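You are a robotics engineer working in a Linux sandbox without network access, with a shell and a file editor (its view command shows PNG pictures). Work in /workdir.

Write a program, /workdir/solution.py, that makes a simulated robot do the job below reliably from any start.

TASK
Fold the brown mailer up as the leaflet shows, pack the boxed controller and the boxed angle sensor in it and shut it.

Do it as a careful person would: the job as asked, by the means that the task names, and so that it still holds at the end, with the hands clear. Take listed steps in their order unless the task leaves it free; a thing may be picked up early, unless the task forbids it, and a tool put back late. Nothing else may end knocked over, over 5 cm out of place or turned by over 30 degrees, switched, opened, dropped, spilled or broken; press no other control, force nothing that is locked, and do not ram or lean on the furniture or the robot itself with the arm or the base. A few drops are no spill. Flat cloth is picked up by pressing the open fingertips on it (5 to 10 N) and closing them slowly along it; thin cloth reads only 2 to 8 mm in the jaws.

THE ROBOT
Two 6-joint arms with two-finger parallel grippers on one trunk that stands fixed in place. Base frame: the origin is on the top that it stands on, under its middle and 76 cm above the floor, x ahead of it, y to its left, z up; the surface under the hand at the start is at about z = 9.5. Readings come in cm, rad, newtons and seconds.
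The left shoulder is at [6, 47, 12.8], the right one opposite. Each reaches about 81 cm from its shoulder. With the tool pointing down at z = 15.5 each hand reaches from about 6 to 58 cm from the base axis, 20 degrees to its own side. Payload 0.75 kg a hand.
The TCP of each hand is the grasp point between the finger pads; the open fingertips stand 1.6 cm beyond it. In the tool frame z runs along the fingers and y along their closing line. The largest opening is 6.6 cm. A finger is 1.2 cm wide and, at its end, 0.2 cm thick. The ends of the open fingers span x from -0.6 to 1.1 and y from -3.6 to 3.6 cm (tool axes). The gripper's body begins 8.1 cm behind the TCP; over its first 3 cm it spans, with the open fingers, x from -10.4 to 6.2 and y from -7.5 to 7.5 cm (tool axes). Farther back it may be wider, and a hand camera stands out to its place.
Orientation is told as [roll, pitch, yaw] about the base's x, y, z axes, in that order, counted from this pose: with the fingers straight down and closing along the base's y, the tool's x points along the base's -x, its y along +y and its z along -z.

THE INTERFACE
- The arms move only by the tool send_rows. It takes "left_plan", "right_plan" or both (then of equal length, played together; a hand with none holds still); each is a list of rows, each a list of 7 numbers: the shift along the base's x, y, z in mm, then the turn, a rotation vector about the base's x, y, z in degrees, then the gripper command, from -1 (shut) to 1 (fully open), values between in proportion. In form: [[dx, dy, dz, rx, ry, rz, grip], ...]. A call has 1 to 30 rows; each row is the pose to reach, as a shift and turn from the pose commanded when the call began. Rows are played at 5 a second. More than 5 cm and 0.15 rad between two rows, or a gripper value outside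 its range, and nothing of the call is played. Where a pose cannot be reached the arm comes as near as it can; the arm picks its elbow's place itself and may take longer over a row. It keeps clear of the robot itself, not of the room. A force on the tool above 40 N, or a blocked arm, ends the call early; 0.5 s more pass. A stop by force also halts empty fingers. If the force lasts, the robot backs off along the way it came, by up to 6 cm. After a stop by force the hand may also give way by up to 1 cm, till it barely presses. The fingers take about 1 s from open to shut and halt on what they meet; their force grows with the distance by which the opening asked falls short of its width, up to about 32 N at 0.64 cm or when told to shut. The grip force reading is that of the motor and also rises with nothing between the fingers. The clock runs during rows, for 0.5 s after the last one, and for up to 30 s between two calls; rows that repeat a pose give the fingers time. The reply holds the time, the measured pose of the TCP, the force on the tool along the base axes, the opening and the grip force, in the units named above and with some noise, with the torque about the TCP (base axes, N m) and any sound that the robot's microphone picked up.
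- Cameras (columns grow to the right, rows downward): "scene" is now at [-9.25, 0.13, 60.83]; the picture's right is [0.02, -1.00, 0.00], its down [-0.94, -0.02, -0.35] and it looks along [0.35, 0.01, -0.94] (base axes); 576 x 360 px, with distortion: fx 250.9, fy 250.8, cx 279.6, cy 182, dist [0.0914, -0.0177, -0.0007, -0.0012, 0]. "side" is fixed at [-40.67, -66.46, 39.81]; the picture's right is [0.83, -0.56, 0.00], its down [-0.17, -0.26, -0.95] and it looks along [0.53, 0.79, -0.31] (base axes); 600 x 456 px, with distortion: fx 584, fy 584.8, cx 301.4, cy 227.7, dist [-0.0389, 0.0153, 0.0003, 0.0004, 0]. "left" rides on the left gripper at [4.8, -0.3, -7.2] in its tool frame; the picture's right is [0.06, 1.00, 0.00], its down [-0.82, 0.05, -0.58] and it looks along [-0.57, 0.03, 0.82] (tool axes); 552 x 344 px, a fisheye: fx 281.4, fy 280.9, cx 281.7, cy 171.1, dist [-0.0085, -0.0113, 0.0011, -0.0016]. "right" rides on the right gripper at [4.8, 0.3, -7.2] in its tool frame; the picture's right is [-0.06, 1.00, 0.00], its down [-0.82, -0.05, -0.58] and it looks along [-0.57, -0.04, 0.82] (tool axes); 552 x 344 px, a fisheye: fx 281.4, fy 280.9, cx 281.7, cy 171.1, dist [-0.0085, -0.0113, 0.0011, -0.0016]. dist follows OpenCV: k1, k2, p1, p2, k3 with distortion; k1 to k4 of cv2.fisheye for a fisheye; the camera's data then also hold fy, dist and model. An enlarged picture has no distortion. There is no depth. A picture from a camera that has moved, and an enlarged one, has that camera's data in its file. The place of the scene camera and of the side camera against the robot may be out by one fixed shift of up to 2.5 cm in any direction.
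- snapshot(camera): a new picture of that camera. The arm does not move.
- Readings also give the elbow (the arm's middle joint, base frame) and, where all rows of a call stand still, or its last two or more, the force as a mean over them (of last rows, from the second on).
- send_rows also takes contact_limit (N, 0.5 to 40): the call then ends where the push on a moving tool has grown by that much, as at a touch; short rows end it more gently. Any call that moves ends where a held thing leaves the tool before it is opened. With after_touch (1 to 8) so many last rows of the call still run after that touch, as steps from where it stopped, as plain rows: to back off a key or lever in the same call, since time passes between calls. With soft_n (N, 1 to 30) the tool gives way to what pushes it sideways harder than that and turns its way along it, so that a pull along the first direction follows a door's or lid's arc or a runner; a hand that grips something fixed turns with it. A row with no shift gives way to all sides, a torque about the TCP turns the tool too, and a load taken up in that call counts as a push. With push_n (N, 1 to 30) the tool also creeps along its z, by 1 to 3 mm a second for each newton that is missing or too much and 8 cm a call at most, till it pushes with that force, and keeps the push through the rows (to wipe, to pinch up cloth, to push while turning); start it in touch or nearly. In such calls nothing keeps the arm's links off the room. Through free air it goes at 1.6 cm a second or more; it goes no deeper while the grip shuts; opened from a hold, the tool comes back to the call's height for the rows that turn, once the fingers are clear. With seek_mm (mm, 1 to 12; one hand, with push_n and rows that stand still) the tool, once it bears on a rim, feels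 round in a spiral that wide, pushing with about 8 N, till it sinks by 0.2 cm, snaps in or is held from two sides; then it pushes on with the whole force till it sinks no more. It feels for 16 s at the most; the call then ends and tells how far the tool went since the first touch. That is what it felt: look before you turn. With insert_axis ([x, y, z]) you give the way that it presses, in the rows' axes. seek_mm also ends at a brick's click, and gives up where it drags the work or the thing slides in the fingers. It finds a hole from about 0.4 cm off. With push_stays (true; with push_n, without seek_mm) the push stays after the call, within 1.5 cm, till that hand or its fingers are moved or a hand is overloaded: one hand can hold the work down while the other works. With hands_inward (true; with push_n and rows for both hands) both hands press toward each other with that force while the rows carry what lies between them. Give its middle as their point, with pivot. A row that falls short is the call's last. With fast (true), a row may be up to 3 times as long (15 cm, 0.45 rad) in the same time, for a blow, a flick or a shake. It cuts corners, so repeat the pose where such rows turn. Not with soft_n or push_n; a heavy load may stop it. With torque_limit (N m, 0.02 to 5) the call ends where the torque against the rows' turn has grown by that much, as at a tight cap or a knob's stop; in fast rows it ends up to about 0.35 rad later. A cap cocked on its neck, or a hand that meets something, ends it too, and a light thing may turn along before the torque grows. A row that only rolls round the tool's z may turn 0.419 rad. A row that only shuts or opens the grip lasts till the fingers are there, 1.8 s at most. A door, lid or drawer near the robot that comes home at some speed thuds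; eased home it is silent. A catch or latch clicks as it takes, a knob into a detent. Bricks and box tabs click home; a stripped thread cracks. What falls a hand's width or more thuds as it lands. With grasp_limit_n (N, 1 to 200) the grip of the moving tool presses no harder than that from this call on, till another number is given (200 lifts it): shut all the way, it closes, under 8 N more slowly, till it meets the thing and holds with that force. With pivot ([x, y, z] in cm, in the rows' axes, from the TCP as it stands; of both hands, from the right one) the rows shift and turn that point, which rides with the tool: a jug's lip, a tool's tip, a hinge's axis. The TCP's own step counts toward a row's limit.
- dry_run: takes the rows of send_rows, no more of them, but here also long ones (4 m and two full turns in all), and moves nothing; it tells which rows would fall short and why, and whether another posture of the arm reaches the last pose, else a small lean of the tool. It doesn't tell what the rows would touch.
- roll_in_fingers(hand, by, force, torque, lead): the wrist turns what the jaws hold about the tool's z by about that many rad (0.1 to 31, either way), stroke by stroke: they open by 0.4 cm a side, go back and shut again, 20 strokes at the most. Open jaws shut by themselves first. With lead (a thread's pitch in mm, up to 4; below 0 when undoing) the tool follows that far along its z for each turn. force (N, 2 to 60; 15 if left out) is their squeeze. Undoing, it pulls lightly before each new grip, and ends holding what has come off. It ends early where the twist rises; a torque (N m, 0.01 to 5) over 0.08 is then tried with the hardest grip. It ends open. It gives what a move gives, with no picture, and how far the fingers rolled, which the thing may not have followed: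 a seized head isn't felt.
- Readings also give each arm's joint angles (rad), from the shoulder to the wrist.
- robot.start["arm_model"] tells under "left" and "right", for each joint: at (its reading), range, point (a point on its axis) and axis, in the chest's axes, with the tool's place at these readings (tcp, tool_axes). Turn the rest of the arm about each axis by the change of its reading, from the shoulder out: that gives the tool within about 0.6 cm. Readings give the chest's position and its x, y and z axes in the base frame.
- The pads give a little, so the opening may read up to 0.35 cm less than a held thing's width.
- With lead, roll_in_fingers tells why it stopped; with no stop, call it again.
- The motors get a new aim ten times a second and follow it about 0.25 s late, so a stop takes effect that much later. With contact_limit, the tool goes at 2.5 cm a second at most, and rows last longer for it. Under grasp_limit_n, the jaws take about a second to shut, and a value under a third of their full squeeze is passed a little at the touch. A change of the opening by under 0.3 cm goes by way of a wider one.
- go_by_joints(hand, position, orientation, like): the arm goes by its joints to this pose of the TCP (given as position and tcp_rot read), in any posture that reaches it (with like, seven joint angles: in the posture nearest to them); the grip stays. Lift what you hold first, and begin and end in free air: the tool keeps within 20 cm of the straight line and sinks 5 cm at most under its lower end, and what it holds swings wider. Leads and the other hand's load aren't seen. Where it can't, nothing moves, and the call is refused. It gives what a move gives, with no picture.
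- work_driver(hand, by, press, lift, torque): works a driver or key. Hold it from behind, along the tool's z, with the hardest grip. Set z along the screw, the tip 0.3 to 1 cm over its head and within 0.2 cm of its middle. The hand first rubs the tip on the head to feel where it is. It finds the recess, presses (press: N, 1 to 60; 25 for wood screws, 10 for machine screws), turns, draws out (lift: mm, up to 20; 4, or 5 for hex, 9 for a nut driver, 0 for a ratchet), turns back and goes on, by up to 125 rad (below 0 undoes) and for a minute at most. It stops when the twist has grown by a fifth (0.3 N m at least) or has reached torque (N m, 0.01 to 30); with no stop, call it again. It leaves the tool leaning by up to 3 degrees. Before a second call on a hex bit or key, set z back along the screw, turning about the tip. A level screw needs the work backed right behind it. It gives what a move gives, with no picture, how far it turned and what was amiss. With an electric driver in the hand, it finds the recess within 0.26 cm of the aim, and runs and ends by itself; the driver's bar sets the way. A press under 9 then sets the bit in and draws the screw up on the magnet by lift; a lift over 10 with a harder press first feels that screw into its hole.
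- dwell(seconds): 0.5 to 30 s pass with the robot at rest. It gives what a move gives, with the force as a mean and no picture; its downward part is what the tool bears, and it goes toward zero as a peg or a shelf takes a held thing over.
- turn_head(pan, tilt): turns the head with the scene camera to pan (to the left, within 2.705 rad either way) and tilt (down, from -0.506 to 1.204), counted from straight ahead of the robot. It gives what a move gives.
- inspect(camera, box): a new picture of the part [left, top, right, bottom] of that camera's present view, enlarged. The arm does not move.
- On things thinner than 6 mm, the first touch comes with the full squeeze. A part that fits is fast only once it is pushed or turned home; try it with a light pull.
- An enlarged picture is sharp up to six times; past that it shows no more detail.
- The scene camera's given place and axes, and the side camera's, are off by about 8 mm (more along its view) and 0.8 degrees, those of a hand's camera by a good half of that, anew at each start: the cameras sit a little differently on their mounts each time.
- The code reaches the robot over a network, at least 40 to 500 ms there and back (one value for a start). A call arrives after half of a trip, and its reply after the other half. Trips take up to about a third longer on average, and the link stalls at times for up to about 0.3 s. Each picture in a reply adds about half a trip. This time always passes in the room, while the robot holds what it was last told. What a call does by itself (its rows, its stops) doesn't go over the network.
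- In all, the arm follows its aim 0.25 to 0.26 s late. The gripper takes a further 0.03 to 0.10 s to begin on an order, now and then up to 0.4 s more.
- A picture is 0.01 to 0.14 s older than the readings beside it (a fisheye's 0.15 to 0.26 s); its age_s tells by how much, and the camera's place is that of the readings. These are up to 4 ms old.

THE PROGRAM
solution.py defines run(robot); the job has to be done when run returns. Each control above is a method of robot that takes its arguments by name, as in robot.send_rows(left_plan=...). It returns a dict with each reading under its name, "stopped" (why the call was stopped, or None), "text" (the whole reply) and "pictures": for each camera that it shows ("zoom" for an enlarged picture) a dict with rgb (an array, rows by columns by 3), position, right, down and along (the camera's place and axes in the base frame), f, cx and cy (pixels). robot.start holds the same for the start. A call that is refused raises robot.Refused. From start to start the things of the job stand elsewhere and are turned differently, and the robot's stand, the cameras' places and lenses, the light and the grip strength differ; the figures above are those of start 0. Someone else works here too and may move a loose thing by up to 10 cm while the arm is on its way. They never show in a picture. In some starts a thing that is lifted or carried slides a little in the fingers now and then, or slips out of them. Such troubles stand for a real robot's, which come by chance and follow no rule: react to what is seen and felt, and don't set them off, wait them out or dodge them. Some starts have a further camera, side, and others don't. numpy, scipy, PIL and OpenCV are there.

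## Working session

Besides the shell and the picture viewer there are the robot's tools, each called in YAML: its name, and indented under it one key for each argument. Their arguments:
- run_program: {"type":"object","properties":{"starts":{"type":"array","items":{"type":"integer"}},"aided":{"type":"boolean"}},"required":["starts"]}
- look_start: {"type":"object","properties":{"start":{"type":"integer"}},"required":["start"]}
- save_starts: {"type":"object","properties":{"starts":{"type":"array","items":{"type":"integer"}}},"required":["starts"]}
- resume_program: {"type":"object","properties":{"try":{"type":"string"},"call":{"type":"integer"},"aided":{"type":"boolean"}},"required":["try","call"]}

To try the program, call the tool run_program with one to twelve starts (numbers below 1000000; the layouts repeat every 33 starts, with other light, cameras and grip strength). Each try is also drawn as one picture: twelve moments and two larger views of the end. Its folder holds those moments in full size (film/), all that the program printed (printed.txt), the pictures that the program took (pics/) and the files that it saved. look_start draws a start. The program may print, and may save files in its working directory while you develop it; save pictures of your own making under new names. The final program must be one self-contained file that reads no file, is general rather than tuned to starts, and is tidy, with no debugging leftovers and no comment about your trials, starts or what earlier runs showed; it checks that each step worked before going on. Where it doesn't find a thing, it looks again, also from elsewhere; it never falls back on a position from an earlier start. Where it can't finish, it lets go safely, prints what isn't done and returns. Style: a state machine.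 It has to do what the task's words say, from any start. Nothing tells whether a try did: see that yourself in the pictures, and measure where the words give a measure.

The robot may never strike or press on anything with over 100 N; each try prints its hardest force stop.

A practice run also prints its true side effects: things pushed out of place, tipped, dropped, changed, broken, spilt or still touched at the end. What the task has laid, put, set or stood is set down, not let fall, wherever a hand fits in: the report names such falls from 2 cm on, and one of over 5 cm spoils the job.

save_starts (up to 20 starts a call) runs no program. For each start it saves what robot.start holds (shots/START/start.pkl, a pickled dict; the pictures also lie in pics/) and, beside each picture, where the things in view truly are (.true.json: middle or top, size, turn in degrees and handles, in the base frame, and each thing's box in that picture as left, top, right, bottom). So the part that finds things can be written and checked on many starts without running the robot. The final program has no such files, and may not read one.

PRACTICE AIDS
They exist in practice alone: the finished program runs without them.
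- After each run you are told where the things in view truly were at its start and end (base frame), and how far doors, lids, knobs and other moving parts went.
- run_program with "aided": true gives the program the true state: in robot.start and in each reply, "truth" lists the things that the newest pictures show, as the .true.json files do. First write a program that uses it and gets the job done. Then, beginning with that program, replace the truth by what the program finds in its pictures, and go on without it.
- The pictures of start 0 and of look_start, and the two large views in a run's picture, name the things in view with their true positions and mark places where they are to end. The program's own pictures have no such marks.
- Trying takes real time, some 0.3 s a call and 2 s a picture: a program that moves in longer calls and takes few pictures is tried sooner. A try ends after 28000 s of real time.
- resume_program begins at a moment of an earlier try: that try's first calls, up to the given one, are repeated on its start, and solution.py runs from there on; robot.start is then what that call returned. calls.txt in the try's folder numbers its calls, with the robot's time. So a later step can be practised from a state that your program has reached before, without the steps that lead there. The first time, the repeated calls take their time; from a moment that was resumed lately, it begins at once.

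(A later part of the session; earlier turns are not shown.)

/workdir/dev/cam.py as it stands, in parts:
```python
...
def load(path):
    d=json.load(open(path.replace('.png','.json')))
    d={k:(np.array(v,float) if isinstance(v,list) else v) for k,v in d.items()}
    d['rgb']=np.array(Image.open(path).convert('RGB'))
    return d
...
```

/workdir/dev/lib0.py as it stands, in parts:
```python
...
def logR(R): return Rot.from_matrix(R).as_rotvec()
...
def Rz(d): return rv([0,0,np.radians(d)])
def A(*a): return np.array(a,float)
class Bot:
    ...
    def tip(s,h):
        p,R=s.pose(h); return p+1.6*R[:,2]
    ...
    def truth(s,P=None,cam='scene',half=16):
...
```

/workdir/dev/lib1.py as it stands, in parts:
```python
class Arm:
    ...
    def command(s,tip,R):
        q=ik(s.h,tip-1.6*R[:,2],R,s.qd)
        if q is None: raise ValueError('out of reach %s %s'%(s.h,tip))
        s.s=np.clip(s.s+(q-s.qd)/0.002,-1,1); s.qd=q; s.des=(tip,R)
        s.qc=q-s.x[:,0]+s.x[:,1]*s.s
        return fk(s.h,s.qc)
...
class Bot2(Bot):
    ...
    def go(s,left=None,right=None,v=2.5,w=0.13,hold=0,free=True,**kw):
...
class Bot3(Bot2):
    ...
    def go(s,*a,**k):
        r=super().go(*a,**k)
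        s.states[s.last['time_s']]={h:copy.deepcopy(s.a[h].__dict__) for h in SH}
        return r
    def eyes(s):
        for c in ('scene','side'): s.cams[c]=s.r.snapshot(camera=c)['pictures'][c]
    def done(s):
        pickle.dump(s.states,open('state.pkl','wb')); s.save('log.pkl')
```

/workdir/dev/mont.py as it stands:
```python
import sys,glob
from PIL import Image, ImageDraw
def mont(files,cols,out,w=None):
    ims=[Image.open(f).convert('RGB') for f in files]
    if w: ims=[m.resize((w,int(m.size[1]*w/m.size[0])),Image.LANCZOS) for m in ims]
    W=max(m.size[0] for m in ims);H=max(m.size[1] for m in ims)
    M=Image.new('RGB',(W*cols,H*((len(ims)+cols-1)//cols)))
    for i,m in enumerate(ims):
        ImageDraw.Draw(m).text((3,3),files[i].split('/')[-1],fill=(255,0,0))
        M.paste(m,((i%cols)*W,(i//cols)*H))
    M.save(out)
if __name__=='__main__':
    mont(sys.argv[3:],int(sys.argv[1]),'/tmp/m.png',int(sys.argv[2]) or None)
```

View /workdir/start0/pics/000_scene.png

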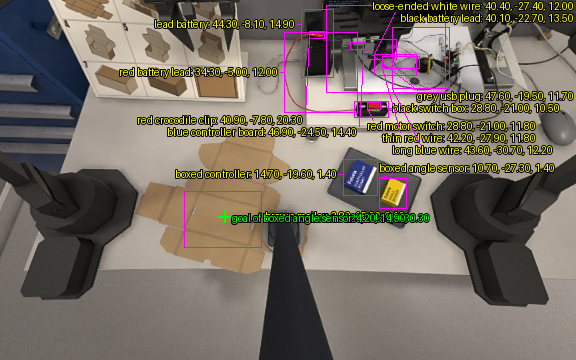

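View /workdir/start0/pics/000_side.png

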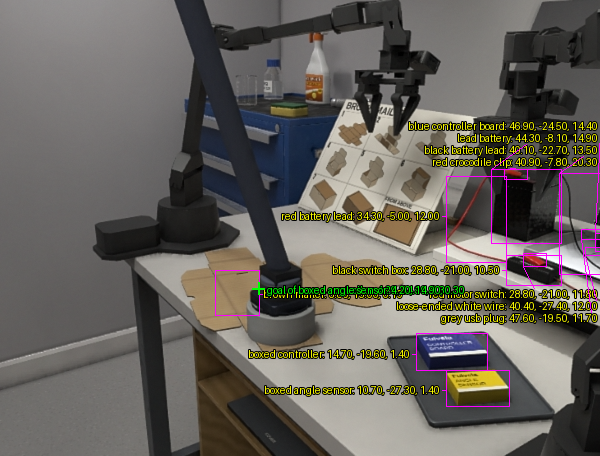

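```bash
cd /workdir; ls pics | head -30; ls runs/003_start6 runs/003_start6/pics runs/004_start1/pics; cat runs/015_start18/calls.txt | head -40; cat runs/015_start18/printed.txt | tail -30
```

```text
runs/003_start6:
calls.txt
film
film.png
pics
printed.txt
solution.py

runs/003_start6/pics:
000_left.json
000_left.png
000_right.json
000_right.png
000_scene.json
000_scene.png
000_side.json
000_side.png
003_scene.json
003_scene.png
004_zoom.json
004_zoom.png
005_zoom.json
005_zoom.png
007_zoom.json
007_zoom.png
008_zoom.json
008_zoom.png
009_zoom.json
009_zoom.png
010_zoom.json
010_zoom.png

runs/004_start1/pics:
000_left.json
000_left.png
000_right.json
000_right.png
000_scene.json
000_scene.png
000_side.json
000_side.png
002_zoom.json
002_zoom.png
003_zoom.json
003_zoom.png
004_zoom.json
004_zoom.png
005_zoom.json
005_zoom.png
006_zoom.json
006_zoom.png
007_zoom.json
007_zoom.png
008_zoom.json
008_zoom.png
009_zoom.json
009_zoom.png
012_scene.json
012_scene.png
013_zoom.json
013_zoom.png
014_zoom.json
014_zoom.png
015_zoom.json
015_zoom.png
016_zoom.json
016_zoom.png
017_zoom.json
017_zoom.png
018_zoom.json
018_zoom.png
019_zoom.json
019_zoom.png
020_zoom.json
020_zoom.png
021_zoom.json
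021_zoom.png
022_zoom.json
022_zoom.png
023_zoom.json
023_zoom.png
024_zoom.json
024_zoom.png
1 1.3 s turn_head
2 1.5 s snapshot
3 4.7 s send_rows
4 7.0 s send_rows
5 8.6 s send_rows
6 9.5 s send_rows
7 10.5 s send_rows
8 11.4 s send_rows
9 12.3 s send_rows
10 13.2 s send_rows
11 14.1 s send_rows
12 15.0 s send_rows
13 15.9 s send_rows
14 16.9 s send_rows
15 23.2 s send_rows
16 24.7 s send_rows
17 26.2 s send_rows
18 26.4 s inspect
19 28.6 s send_rows
20 28.9 s inspect
21 29.3 s inspect
22 31.9 s send_rows
23 32.1 s inspect
24 32.4 s inspect
25 35.7 s send_rows
26 35.9 s inspect
27 36.3 s inspect
touch l tip [ 8.58 25.61  0.59] err [ 0.06 -0.03  0.19] rot [-0.4 -0.2  0.4] F [0.0, 4.4, 12.1] w 0.0
touch r tip [15.02  2.58  0.91] err [-0.05 -0.19 -0.06] rot [-0.3 -0.   0. ] F [0.5, 1.4, 10.8] w 6.59
23.2 4.22 2.8 [ 6.91  1.63 10.3 ]
24.7 4.21 2.8 [ 6.73  1.7  11.1 ]
26.2 4.21 2.7 [ 6.43  2.58 11.  ]
  TRUTH {'M': ([10.4, 20.9, 0.1], -68.0, 0)}
8 [ 0.48  0.13 -3.4 ] 2.93 0.1  TRUTH {'M': ([10.4, 20.9, 0.1], -68.0, 0), 'right inner wall': 0.7, 'right wall top': 0.7}
  TRUTH {'M': ([10.4, 20.9, 0.1], -68.0, 0), 'right inner wall': 0.7, 'right wall top': 0.7}
20 [ 0.48 -0.95 -2.8 ] 0.0 2.0  TRUTH {'M': ([10.4, 20.8, 0.1], -68.0, 0), 'right inner wall': 0.7, 'right wall top': 0.7}
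  TRUTH {'M': ([10.4, 20.8, 0.1], -68.0, 0), 'right inner wall': 0.7, 'right wall top': 0.7}
50 [ 5.41 -3.7  -0.7 ] 0.0 2.0  TRUTH {'M': ([10.4, 20.8, 0.1], -68.0, 0), 'right wall top': 0.7, 'right inner wall': 0.7}
  TRUTH {'M': ([10.4, 20.8, 0.1], -68.0, 0), 'right wall top': 0.7, 'right inner wall': 0.7}
```

View /workdir/dev/ortho.png

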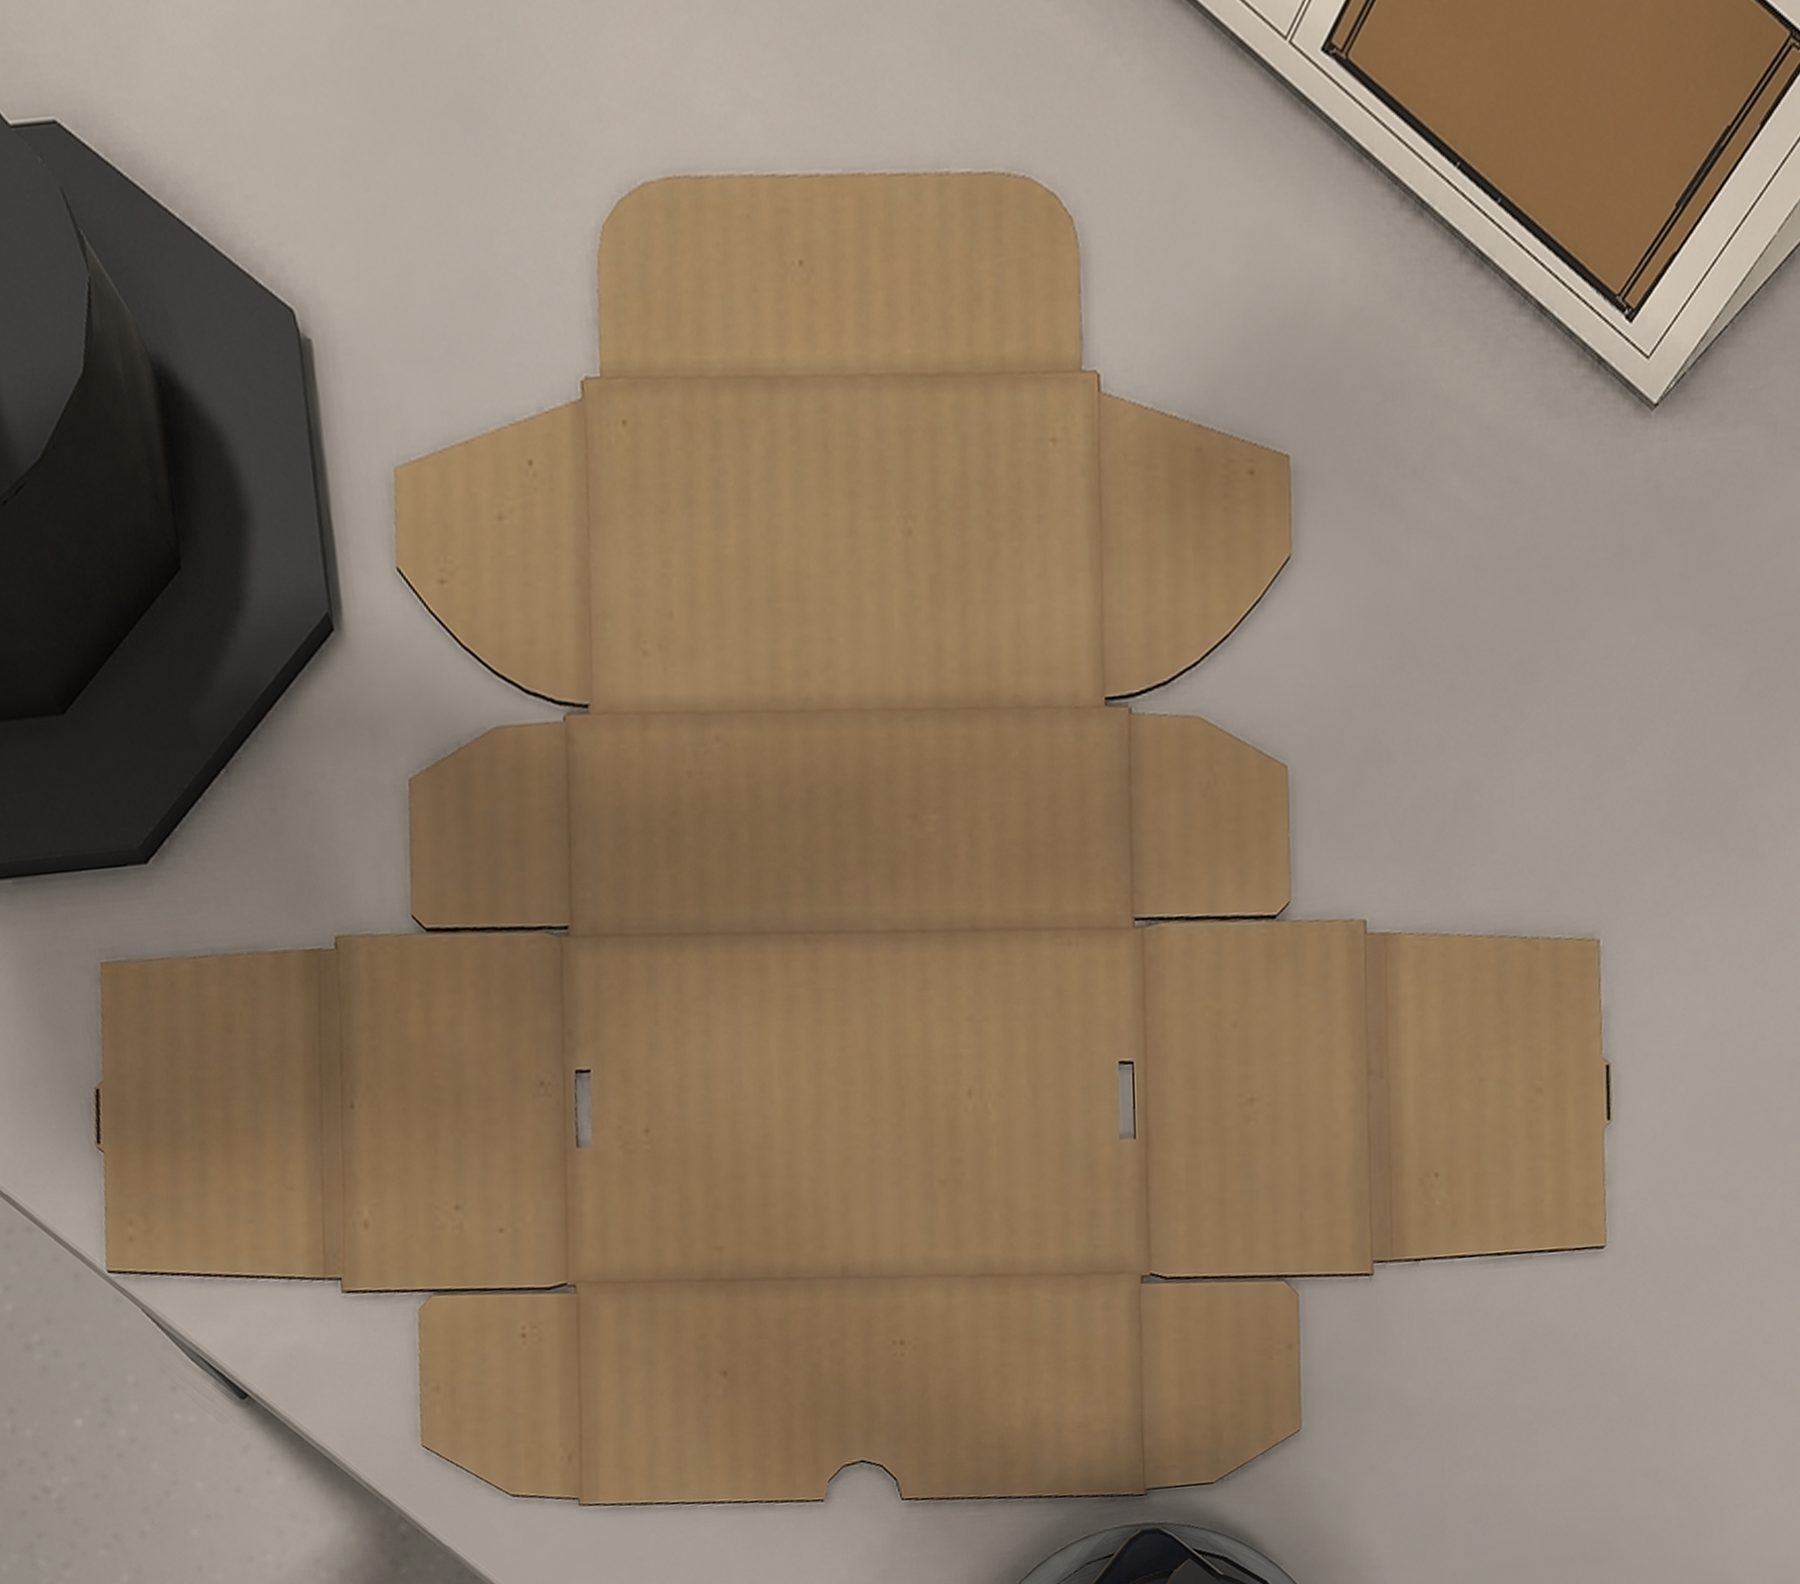

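```bash
cd /workdir; python3 dev/mont.py 3 600 runs/003_start6/pics/00[45789]_zoom.png runs/003_start6/pics/010_zoom.png
```

```text
(no output)
```

View /tmp/m.png

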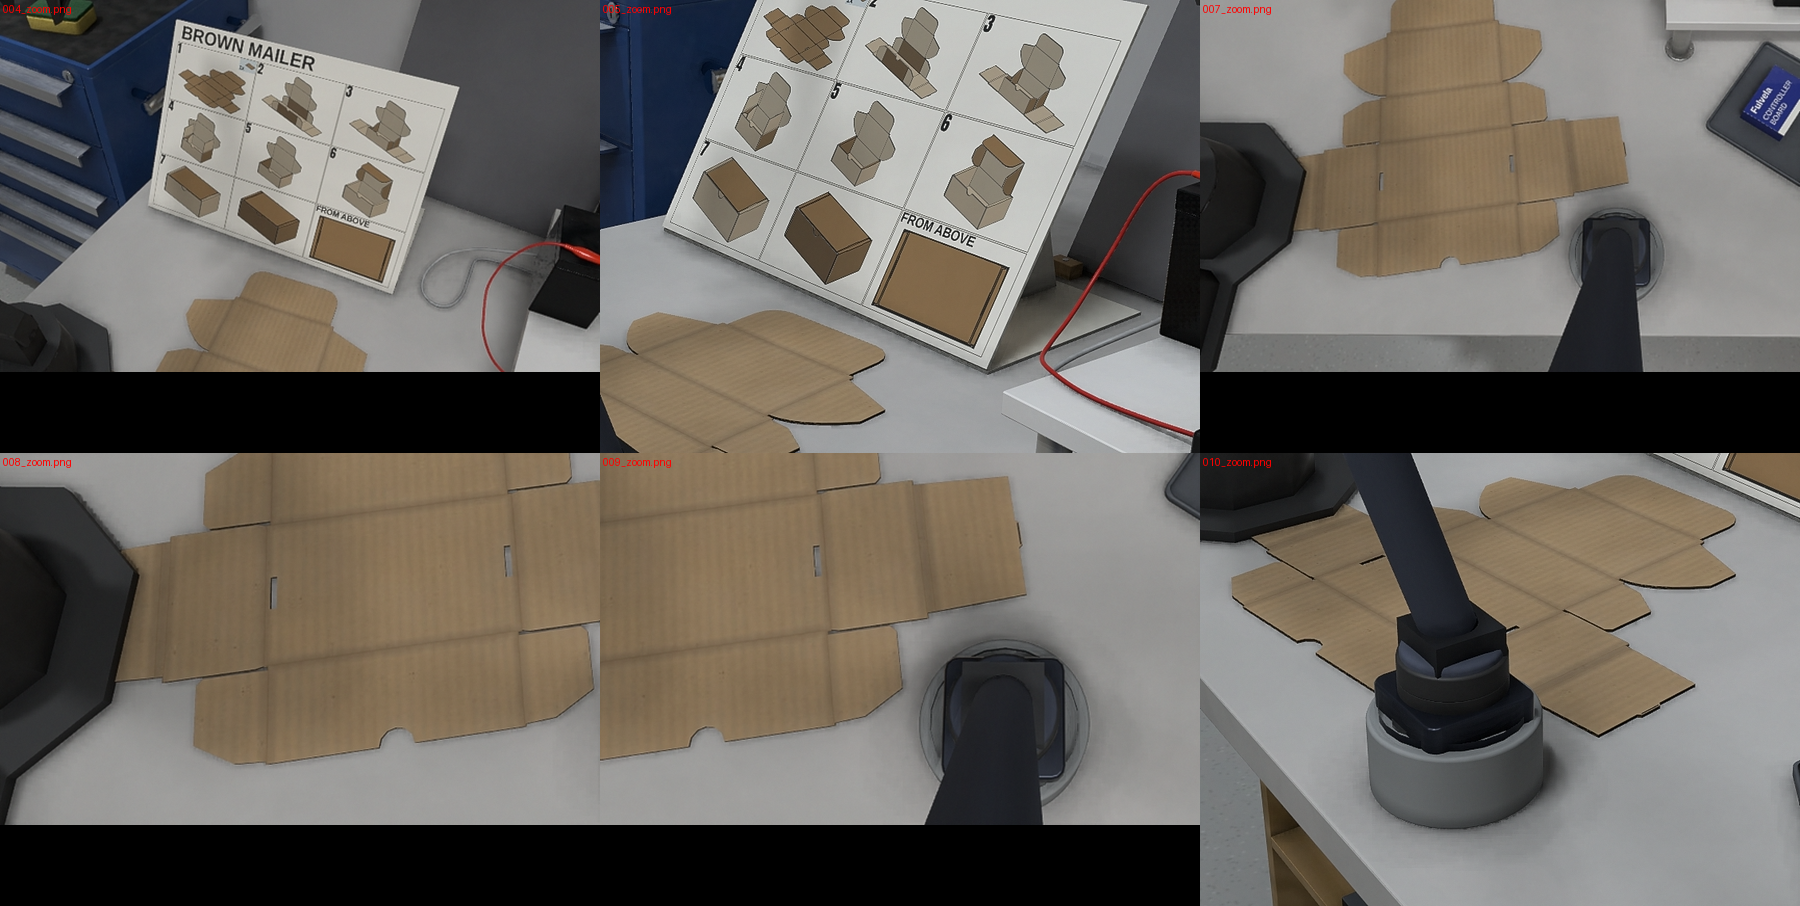

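resume_program:
  try: "015_start18"
  call: 18
  aided: true

```text
start 18: the program ran to its end; ended at 37 s after 18 calls; force stops 0; side effects: mailer is still touched; picture: runs/016_start18/film.png
truly, at the start (base frame, cm): brown mailer middle [10.4, 21.0, 0.1], turned -68.0 degrees; boxed controller middle [8.6, -22.5, 1.4], turned -96.0 degrees; brown mailer inside top [10.8, 21.2, 0.3], turned -68.0 degrees; boxed angle sensor middle [-0.1, -21.6, 1.4], turned -96.0 degrees; red battery lead middle [34.3, -5.0, 12.0]; red crocodile clip middle [40.9, -7.8, 20.3], turned -85.0 degrees; lead battery middle [44.3, -8.1, 14.9], turned -85.0 degrees; brown mailer right inner wall middle [17.2, 4.3, 0.1], turned to -0.0 degrees (shut 90.0, open 0.0); red motor switch middle [28.8, -21.0, 11.8], turned to 12.0 degrees (shut -12.0, open 12.0); brown mailer right wall top middle [15.9, 7.3, 0.1], turned to -0.0 degrees (shut 90.0, open 0.0); black switch box middle [28.8, -21.0, 10.5], turned -90.0 degrees; brown mailer right back ear middle [21.4, 14.7, 0.1], turned to 0.0 degrees (shut 90.0, open 0.0); brown mailer right lid wing middle [28.7, 18.1, 0.1], turned to 0.0 degrees (shut 90.0, open 0.0); grey usb cable middle [49.0, -1.1, 4.1]; brown mailer right outer wall middle [14.6, 10.5, 0.1], turned to -0.0 degrees (shut 90.0, open 0.0); black battery lead middle [40.1, -22.7, 13.5]
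truly, at the end (base frame, cm): brown mailer middle [10.4, 20.9, 0.1], turned -68.0 degrees; boxed controller middle [8.6, -22.5, 1.4], turned -96.0 degrees; brown mailer inside top [10.8, 21.0, 0.3], turned -68.0 degrees; boxed angle sensor middle [-0.1, -21.6, 1.4], turned -96.0 degrees; brown mailer right inner wall middle [17.2, 4.1, 0.2], turned to 1.0 degrees (shut 90.0, open 0.0); brown mailer right wall top middle [16.0, 7.2, 0.1], turned to 1.0 degrees (shut 90.0, open 0.0); brown mailer left outer wall middle [6.2, 31.4, 0.1], turned to 0.0 degrees (shut 90.0, open 0.0); brown mailer left back ear middle [13.9, 33.1, 0.1], turned to 0.0 degrees (shut 90.0, open 0.0); brown mailer right outer wall middle [14.7, 10.3, 0.1], turned to -0.0 degrees (shut 90.0, open 0.0); brown mailer left wall top middle [4.9, 34.6, 0.1], turned to -0.0 degrees (shut 90.0, open 0.0); brown mailer back wall middle [17.9, 23.9, 0.1], turned to 0.0 degrees (shut 90.0, open 0.0); brown mailer left front ear middle [-0.6, 27.2, 0.1], turned to 0.0 degrees (shut 90.0, open 0.0); brown mailer right front ear middle [6.9, 8.6, 0.1], turned to -0.0 degrees (shut 90.0, open 0.0); brown mailer front wall middle [3.1, 17.9, 0.1], turned to 0.1 degrees (shut 90.0, open 0.0); brown mailer left inner wall middle [3.6, 37.6, 0.1], turned to -0.0 degrees (shut 90.0, open 0.0); brown mailer right back ear middle [21.5, 14.5, 0.1], turned to 0.0 degrees (shut 90.0, open 0.0)
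truly, parts that move: brown mailer right inner wall turns from 90 (shut) to 0 (open) degrees: -0 at the start, -0 to 1 on the way, 1 at the end; red motor switch turns from -12 (shut) to 12 (open) degrees: 12 at the start, 12 to 12 on the way, 12 at the end; brown mailer right wall top turns from 90 (shut) to 0 (open) degrees: -0 at the start, -0 to 1 on the way, 1 at the end; brown mailer right back ear turns from 90 (shut) to 0 (open) degrees: 0 at the start, 0 to 0 on the way, 0 at the end; brown mailer right lid wing turns from 90 (shut) to 0 (open) degrees: 0 at the start, 0 to 0 on the way, 0 at the end; brown mailer right outer wall turns from 90 (shut) to 0 (open) degrees: -0 at the start, -0 to 0.7 on the way, -0 at the end; brown mailer left outer wall turns from 90 (shut) to 0 (open) degrees: -0 at the start, -0 to -0 on the way, 0 at the end; brown mailer left back ear turns from 90 (shut) to 0 (open) degrees: 0 at the start, 0 to 0 on the way, 0 at the end
[19.57 -2.29  0.76] [ 6.78 -0.58 -0.3 ] 4.1 2.9  TRUTH {'M': ([10.4, 20.9, 0.1], -68.0, 0)}
[19.51 -2.24  1.06] [ 9.38 -0.55 -3.2 ] 4.16 4.3  TRUTH {'M': ([10.4, 20.9, 0.1], -68.0, 0), 'right outer wall': 0.7}
[19.14 -2.19  1.64] [-0.26 -0.11 -2.3 ] 4.02 0.1  TRUTH {'M': ([10.4, 20.9, 0.1], -68.0, 0), 'right inner wall': 1.0, 'right wall top': 1.0}
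[18.44 -2.4   2.38] [ 0.48 -0.95 -1.5 ] 2.25 0.0  TRUTH {'M': ([10.4, 20.9, 0.1], -68.0, 0), 'right inner wall': 1.0, 'right wall top': 1.0}
[18.42 -2.44  2.51] [ 0.87 -0.78 -2.1 ] 0.0 18.0  TRUTH {'M': ([10.4, 20.9, 0.1], -68.0, 0), 'right inner wall': 1.0, 'right wall top': 1.0}
[18.4  -2.42  2.56] [ 0.03 -1.52 -1.1 ] 0.0 18.2  TRUTH {'M': ([10.4, 20.9, 0.1], -68.0, 0), 'right inner wall': 1.0, 'right wall top': 1.0}
[18.44 -2.44  2.67] [ 0.47  0.35 -2.9 ] 0.0 18.6  TRUTH {'M': ([10.4, 20.9, 0.1], -68.0, 0), 'right inner wall': 1.0, 'right wall top': 1.0}
[18.41 -2.43  2.77] [-0.78 -0.33 -2.2 ] 0.0 17.7  TRUTH {'M': ([10.4, 20.9, 0.1], -68.0, 0), 'right inner wall': 1.0, 'right wall top': 1.0}
```

```bash
cd /workdir; ls runs/016_start18/pics | grep png; python3 dev/mont.py 2 900 $(ls runs/016_start18/pics/*zoom.png | tail -8 | head -4)
```

```text
022_zoom.png
023_scene.png
024_side.png
026_zoom.png
028_zoom.png
030_zoom.png
033_zoom.png
035_zoom.png
037_zoom.png
039_zoom.png
042_zoom.png
```

View /tmp/m.png

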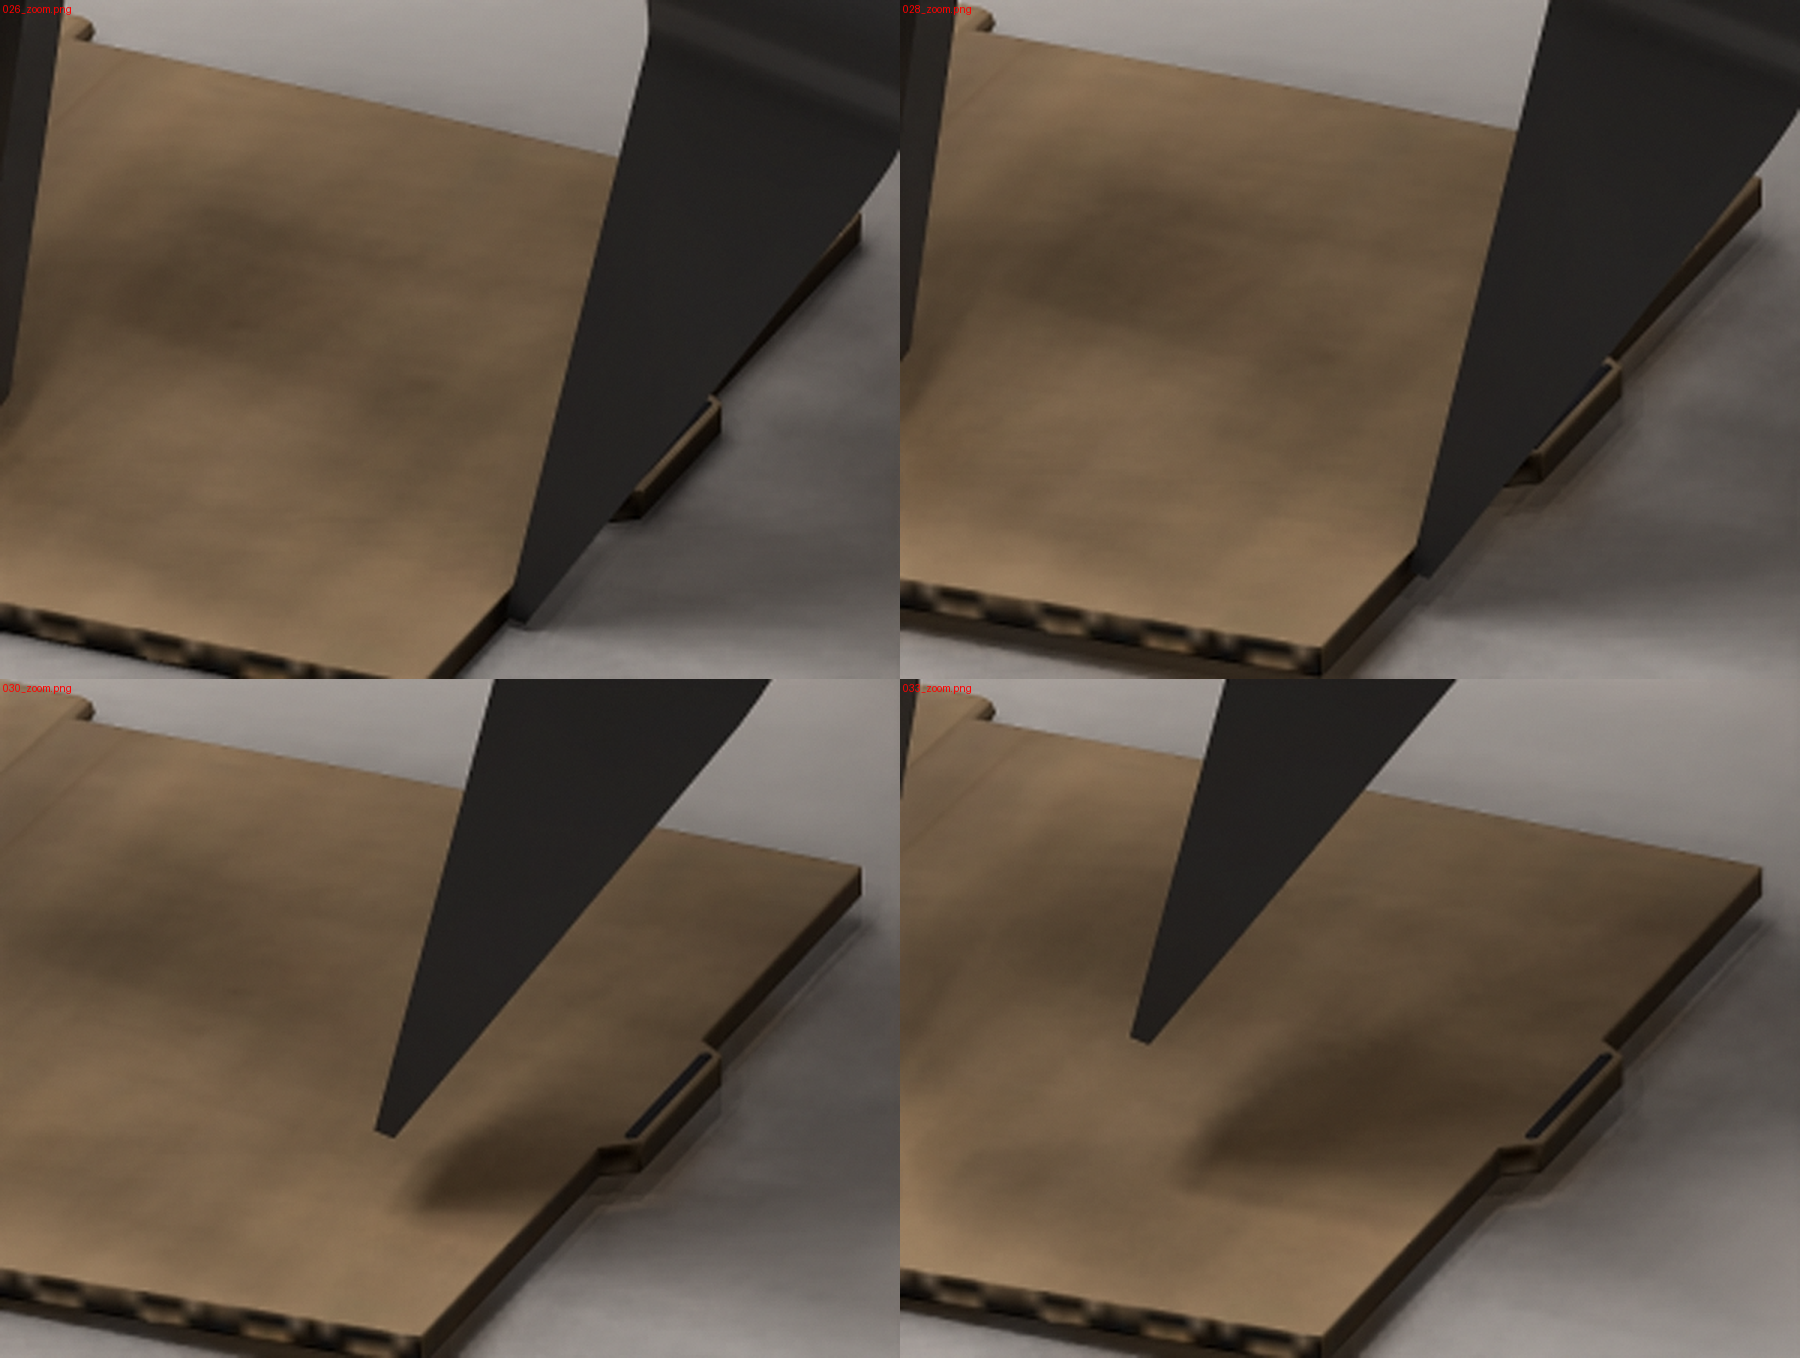

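```bash
cd /workdir; cat > dev/e.py <<'EOF'
def run(robot):
    b=Bot3(robot,'015'); b.eyes()
    try: exp(b,robot)
    finally: b.done()
def exp(b,robot):
    F=Rz(-68);o=A(10.4,21.0,0)
    M=lambda u,v,z:o+F@A(u,v,z)
    L=lambda p:F.T@(p-o)
    p=b.a['right'].des[0]
    b.go(right=(p+F@A(-0.3,0,3.0),None,-1),v=3.1,free=False)
    print(L(b.tip('right')),F.T@b.last['right_ft_force'],b.last['right_grip_width'],b.last['right_finger_force'],end='')
    b.truth(M(18,-2.5,1.6),'side',6)
EOF
cat dev/lib0.py dev/kin.py dev/lib1.py dev/e.py > solution.py
```

```text
(no output)
```

resume_program:
  try: "015_start18"
  call: 18
  aided: true

```text
start 18: the program crashed; ended at 27 s after 3 calls; force stops 0; side effects: mailer is still touched; mailer right inner is still touched; picture: runs/017_start18/film.png
truly, at the start (base frame, cm): brown mailer middle [10.4, 21.0, 0.1], turned -68.0 degrees; boxed controller middle [8.6, -22.5, 1.4], turned -96.0 degrees; brown mailer inside top [10.8, 21.2, 0.3], turned -68.0 degrees; boxed angle sensor middle [-0.1, -21.6, 1.4], turned -96.0 degrees; red battery lead middle [34.3, -5.0, 12.0]; red crocodile clip middle [40.9, -7.8, 20.3], turned -85.0 degrees; lead battery middle [44.3, -8.1, 14.9], turned -85.0 degrees; brown mailer right inner wall middle [17.2, 4.3, 0.1], turned to -0.0 degrees (shut 90.0, open 0.0); red motor switch middle [28.8, -21.0, 11.8], turned to 12.0 degrees (shut -12.0, open 12.0); brown mailer right wall top middle [15.9, 7.3, 0.1], turned to -0.0 degrees (shut 90.0, open 0.0); black switch box middle [28.8, -21.0, 10.5], turned -90.0 degrees; brown mailer right back ear middle [21.4, 14.7, 0.1], turned to 0.0 degrees (shut 90.0, open 0.0); brown mailer right lid wing middle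 [28.7, 18.1, 0.1], turned to 0.0 degrees (shut 90.0, open 0.0); grey usb cable middle [49.0, -1.1, 4.1]; brown mailer right outer wall middle [14.6, 10.5, 0.1], turned to -0.0 degrees (shut 90.0, open 0.0); black battery lead middle [40.1, -22.7, 13.5]
truly, at the end (base frame, cm): brown mailer middle [10.4, 20.9, 0.1], turned -68.0 degrees; boxed controller middle [8.6, -22.5, 1.4], turned -96.0 degrees; brown mailer inside top [10.8, 21.0, 0.3], turned -68.0 degrees; boxed angle sensor middle [-0.1, -21.6, 1.4], turned -96.0 degrees; brown mailer right inner wall middle [17.2, 4.1, 0.1], turned to -0.0 degrees (shut 90.0, open 0.0); brown mailer right wall top middle [16.0, 7.2, 0.1], turned to -0.0 degrees (shut 90.0, open 0.0); brown mailer left outer wall middle [6.2, 31.4, 0.1], turned to 0.0 degrees (shut 90.0, open 0.0); brown mailer left back ear middle [13.9, 33.1, 0.1], turned to 0.0 degrees (shut 90.0, open 0.0); brown mailer right outer wall middle [14.7, 10.4, 0.1], turned to -0.0 degrees (shut 90.0, open 0.0); brown mailer left wall top middle [4.9, 34.6, 0.1], turned to -0.0 degrees (shut 90.0, open 0.0); brown mailer back wall middle [17.9, 23.9, 0.1], turned to 0.0 degrees (shut 90.0, open 0.0); brown mailer left front ear middle [-0.6, 27.3, 0.1], turned to 0.0 degrees (shut 90.0, open 0.0); brown mailer right front ear middle [6.9, 8.6, 0.1], turned to -0.0 degrees (shut 90.0, open 0.0); brown mailer front wall middle [3.0, 17.9, 0.1], turned to 0.1 degrees (shut 90.0, open 0.0); brown mailer left inner wall middle [3.6, 37.7, 0.1], turned to -0.0 degrees (shut 90.0, open 0.0); brown mailer right back ear middle [21.5, 14.5, 0.1], turned to 0.0 degrees (shut 90.0, open 0.0)
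truly, parts that move: brown mailer right inner wall turns from 90 (shut) to 0 (open) degrees: -0 at the start, -0 to -0 on the way, -0 at the end; red motor switch turns from -12 (shut) to 12 (open) degrees: 12 at the start, 12 to 12 on the way, 12 at the end; brown mailer right wall top turns from 90 (shut) to 0 (open) degrees: -0 at the start, -0 to -0 on the way, -0 at the end; brown mailer right back ear turns from 90 (shut) to 0 (open) degrees: 0 at the start, 0 to 0 on the way, 0 at the end; brown mailer right lid wing turns from 90 (shut) to 0 (open) degrees: 0 at the start, 0 to 0 on the way, 0 at the end; brown mailer right outer wall turns from 90 (shut) to 0 (open) degrees: -0 at the start, -0 to -0 on the way, -0 at the end; brown mailer left outer wall turns from 90 (shut) to 0 (open) degrees: 0 at the start, 0 to 0 on the way, 0 at the end; brown mailer left back ear turns from 90 (shut) to 0 (open) degrees: 0 at the start, 0 to 0 on the way, 0 at the end
Traceback (most recent call last):
  File "solution.py", line 221, in run
    try: exp(b,robot)
         ~~~^^^^^^^^^
  File "solution.py", line 228, in exp
    b.go(right=(p+F@A(-0.3,0,3.0),None,-1),v=3.1,free=False)
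    ~~~~^^^^^^^^^^^^^^^^^^^^^^^^^^^^^^^^^^^^^^^^^^^^^^^^^^^^
  File "solution.py", line 212, in go
    r=super().go(*a,**k)
  File "solution.py", line 174, in go
    s.last=s.r.send_rows(**plans,**kw)
           ~~~~~~~~~~~~~^^^^^^^^^^^^^^
Refused: row 1 steps farther than a row can; nothing moved
```

```bash
cd /workdir; sed -i 's/F@A(-0.3,0,3.0),None,-1),v=3.1/F@A(-0.3,0,2.4),None,-1),v=3.1/' dev/e.py
cat dev/lib0.py dev/kin.py dev/lib1.py dev/e.py > solution.py
```

```text
(no output)
```

resume_program:
  try: "015_start18"
  call: 18
  aided: true

```text
start 18: the program crashed; ended at 27 s after 3 calls; force stops 0; side effects: mailer is still touched; mailer right inner is still touched; picture: runs/018_start18/film.png
truly, at the start (base frame, cm): brown mailer middle [10.4, 21.0, 0.1], turned -68.0 degrees; boxed controller middle [8.6, -22.5, 1.4], turned -96.0 degrees; brown mailer inside top [10.8, 21.2, 0.3], turned -68.0 degrees; boxed angle sensor middle [-0.1, -21.6, 1.4], turned -96.0 degrees; red battery lead middle [34.3, -5.0, 12.0]; red crocodile clip middle [40.9, -7.8, 20.3], turned -85.0 degrees; lead battery middle [44.3, -8.1, 14.9], turned -85.0 degrees; brown mailer right inner wall middle [17.2, 4.3, 0.1], turned to -0.0 degrees (shut 90.0, open 0.0); red motor switch middle [28.8, -21.0, 11.8], turned to 12.0 degrees (shut -12.0, open 12.0); brown mailer right wall top middle [15.9, 7.3, 0.1], turned to -0.0 degrees (shut 90.0, open 0.0); black switch box middle [28.8, -21.0, 10.5], turned -90.0 degrees; brown mailer right back ear middle [21.4, 14.7, 0.1], turned to 0.0 degrees (shut 90.0, open 0.0); brown mailer right lid wing middle [28.7, 18.1, 0.1], turned to 0.0 degrees (shut 90.0, open 0.0); grey usb cable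 middle [49.0, -1.1, 4.1]; brown mailer right outer wall middle [14.6, 10.5, 0.1], turned to -0.0 degrees (shut 90.0, open 0.0); black battery lead middle [40.1, -22.7, 13.5]
truly, at the end (base frame, cm): brown mailer middle [10.4, 20.9, 0.1], turned -68.0 degrees; boxed controller middle [8.6, -22.5, 1.4], turned -96.0 degrees; brown mailer inside top [10.8, 21.0, 0.3], turned -68.0 degrees; boxed angle sensor middle [-0.1, -21.6, 1.4], turned -96.0 degrees; brown mailer right inner wall middle [17.2, 4.1, 0.1], turned to -0.0 degrees (shut 90.0, open 0.0); brown mailer right wall top middle [16.0, 7.2, 0.1], turned to -0.0 degrees (shut 90.0, open 0.0); brown mailer left outer wall middle [6.2, 31.4, 0.1], turned to 0.0 degrees (shut 90.0, open 0.0); brown mailer left back ear middle [13.9, 33.1, 0.1], turned to 0.0 degrees (shut 90.0, open 0.0); brown mailer right outer wall middle [14.7, 10.4, 0.1], turned to -0.0 degrees (shut 90.0, open 0.0); brown mailer left wall top middle [4.9, 34.6, 0.1], turned to -0.0 degrees (shut 90.0, open 0.0); brown mailer back wall middle [17.9, 23.9, 0.1], turned to 0.0 degrees (shut 90.0, open 0.0); brown mailer left front ear middle [-0.6, 27.3, 0.1], turned to 0.0 degrees (shut 90.0, open 0.0); brown mailer right front ear middle [6.9, 8.6, 0.1], turned to -0.0 degrees (shut 90.0, open 0.0); brown mailer front wall middle [3.0, 17.9, 0.1], turned to 0.1 degrees (shut 90.0, open 0.0); brown mailer left inner wall middle [3.6, 37.7, 0.1], turned to -0.0 degrees (shut 90.0, open 0.0); brown mailer right back ear middle [21.5, 14.5, 0.1], turned to 0.0 degrees (shut 90.0, open 0.0)
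truly, parts that move: brown mailer right inner wall turns from 90 (shut) to 0 (open) degrees: -0 at the start, -0 to -0 on the way, -0 at the end; red motor switch turns from -12 (shut) to 12 (open) degrees: 12 at the start, 12 to 12 on the way, 12 at the end; brown mailer right wall top turns from 90 (shut) to 0 (open) degrees: -0 at the start, -0 to -0 on the way, -0 at the end; brown mailer right back ear turns from 90 (shut) to 0 (open) degrees: 0 at the start, 0 to 0 on the way, 0 at the end; brown mailer right lid wing turns from 90 (shut) to 0 (open) degrees: 0 at the start, 0 to 0 on the way, 0 at the end; brown mailer right outer wall turns from 90 (shut) to 0 (open) degrees: -0 at the start, -0 to -0 on the way, -0 at the end; brown mailer left outer wall turns from 90 (shut) to 0 (open) degrees: 0 at the start, 0 to 0 on the way, 0 at the end; brown mailer left back ear turns from 90 (shut) to 0 (open) degrees: 0 at the start, 0 to 0 on the way, 0 at the end
Traceback (most recent call last):
  File "solution.py", line 221, in run
    try: exp(b,robot)
         ~~~^^^^^^^^^
  File "solution.py", line 228, in exp
    b.go(right=(p+F@A(-0.3,0,2.4),None,-1),v=3.1,free=False)
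    ~~~~^^^^^^^^^^^^^^^^^^^^^^^^^^^^^^^^^^^^^^^^^^^^^^^^^^^^
  File "solution.py", line 212, in go
    r=super().go(*a,**k)
  File "solution.py", line 174, in go
    s.last=s.r.send_rows(**plans,**kw)
           ~~~~~~~~~~~~~^^^^^^^^^^^^^^
Refused: row 1 steps farther than a row can; nothing moved
```

```bash
cd /workdir; cat > /tmp/t.py <<'EOF'
exec(open('/workdir/dev/lib0.py').read()); exec(open('/workdir/dev/kin.py').read()); exec(open('/workdir/dev/lib1.py').read())
S=pickle.load(open('/workdir/runs/015_start18/state.pkl','rb'))
k=max(k for k in S if k<=26.41); st=S[k]['right']
print(k,{a:(np.array(b)*1000 if a in('x',) else b) for a,b in st.items() if a in('x','s','q','qd','qc')})
a=Arm.__new__(Arm); a.__dict__.update(st); F=Rz(-68)
c,C=a.cmd; p,R=a.command(a.des[0]+F@A(-0.3,0,2.4),a.des[1]); print(p-c,logR(R@C.T),a.s)
for r in ('008','009','010'):
    try:
        L=pickle.load(open(glob.glob('/workdir/runs/%s_*/log.pkl'%r)[0],'rb')); print(r,len(L))
    except Exception as e: print(r,e)
EOF
python3 /tmp/t.py; ls runs/008* runs/009* runs/007*
```

```text
26.2 {'q': array([1.34, 0.53, 1.5 , 0.11, 0.98, 0.9 ]), 'qd': array([1.35, 0.54, 1.49, 0.12, 0.97, 0.9 ]), 'qc': array([1.35, 0.57, 1.48, 0.12, 0.98, 0.9 ]), 's': array([ 1.  ,  1.  ,  1.  , -0.32, -1.  , -0.22]), 'x': array([[ 1.3 ,  3.77],
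       [-5.42, 27.86],
       [24.66, 10.18],
       [ 3.32,  2.34],
       [-8.77,  2.52],
       [ 4.06,  7.13]])}
[0.13 1.24 5.86] [ 0.07 -0.02 -0.01] [ 1. -1. -1. -1.  1.  1.]
008 list index out of range
009 list index out of range
010 53
runs/007_start6:
calls.txt
film
film.png
pics
printed.txt
solution.py

runs/008_start18:
calls.txt
film
film.png
pics
printed.txt
solution.py

runs/009_start18:
calls.txt
film
film.png
log.txt
pics
printed.txt
solution.py
```

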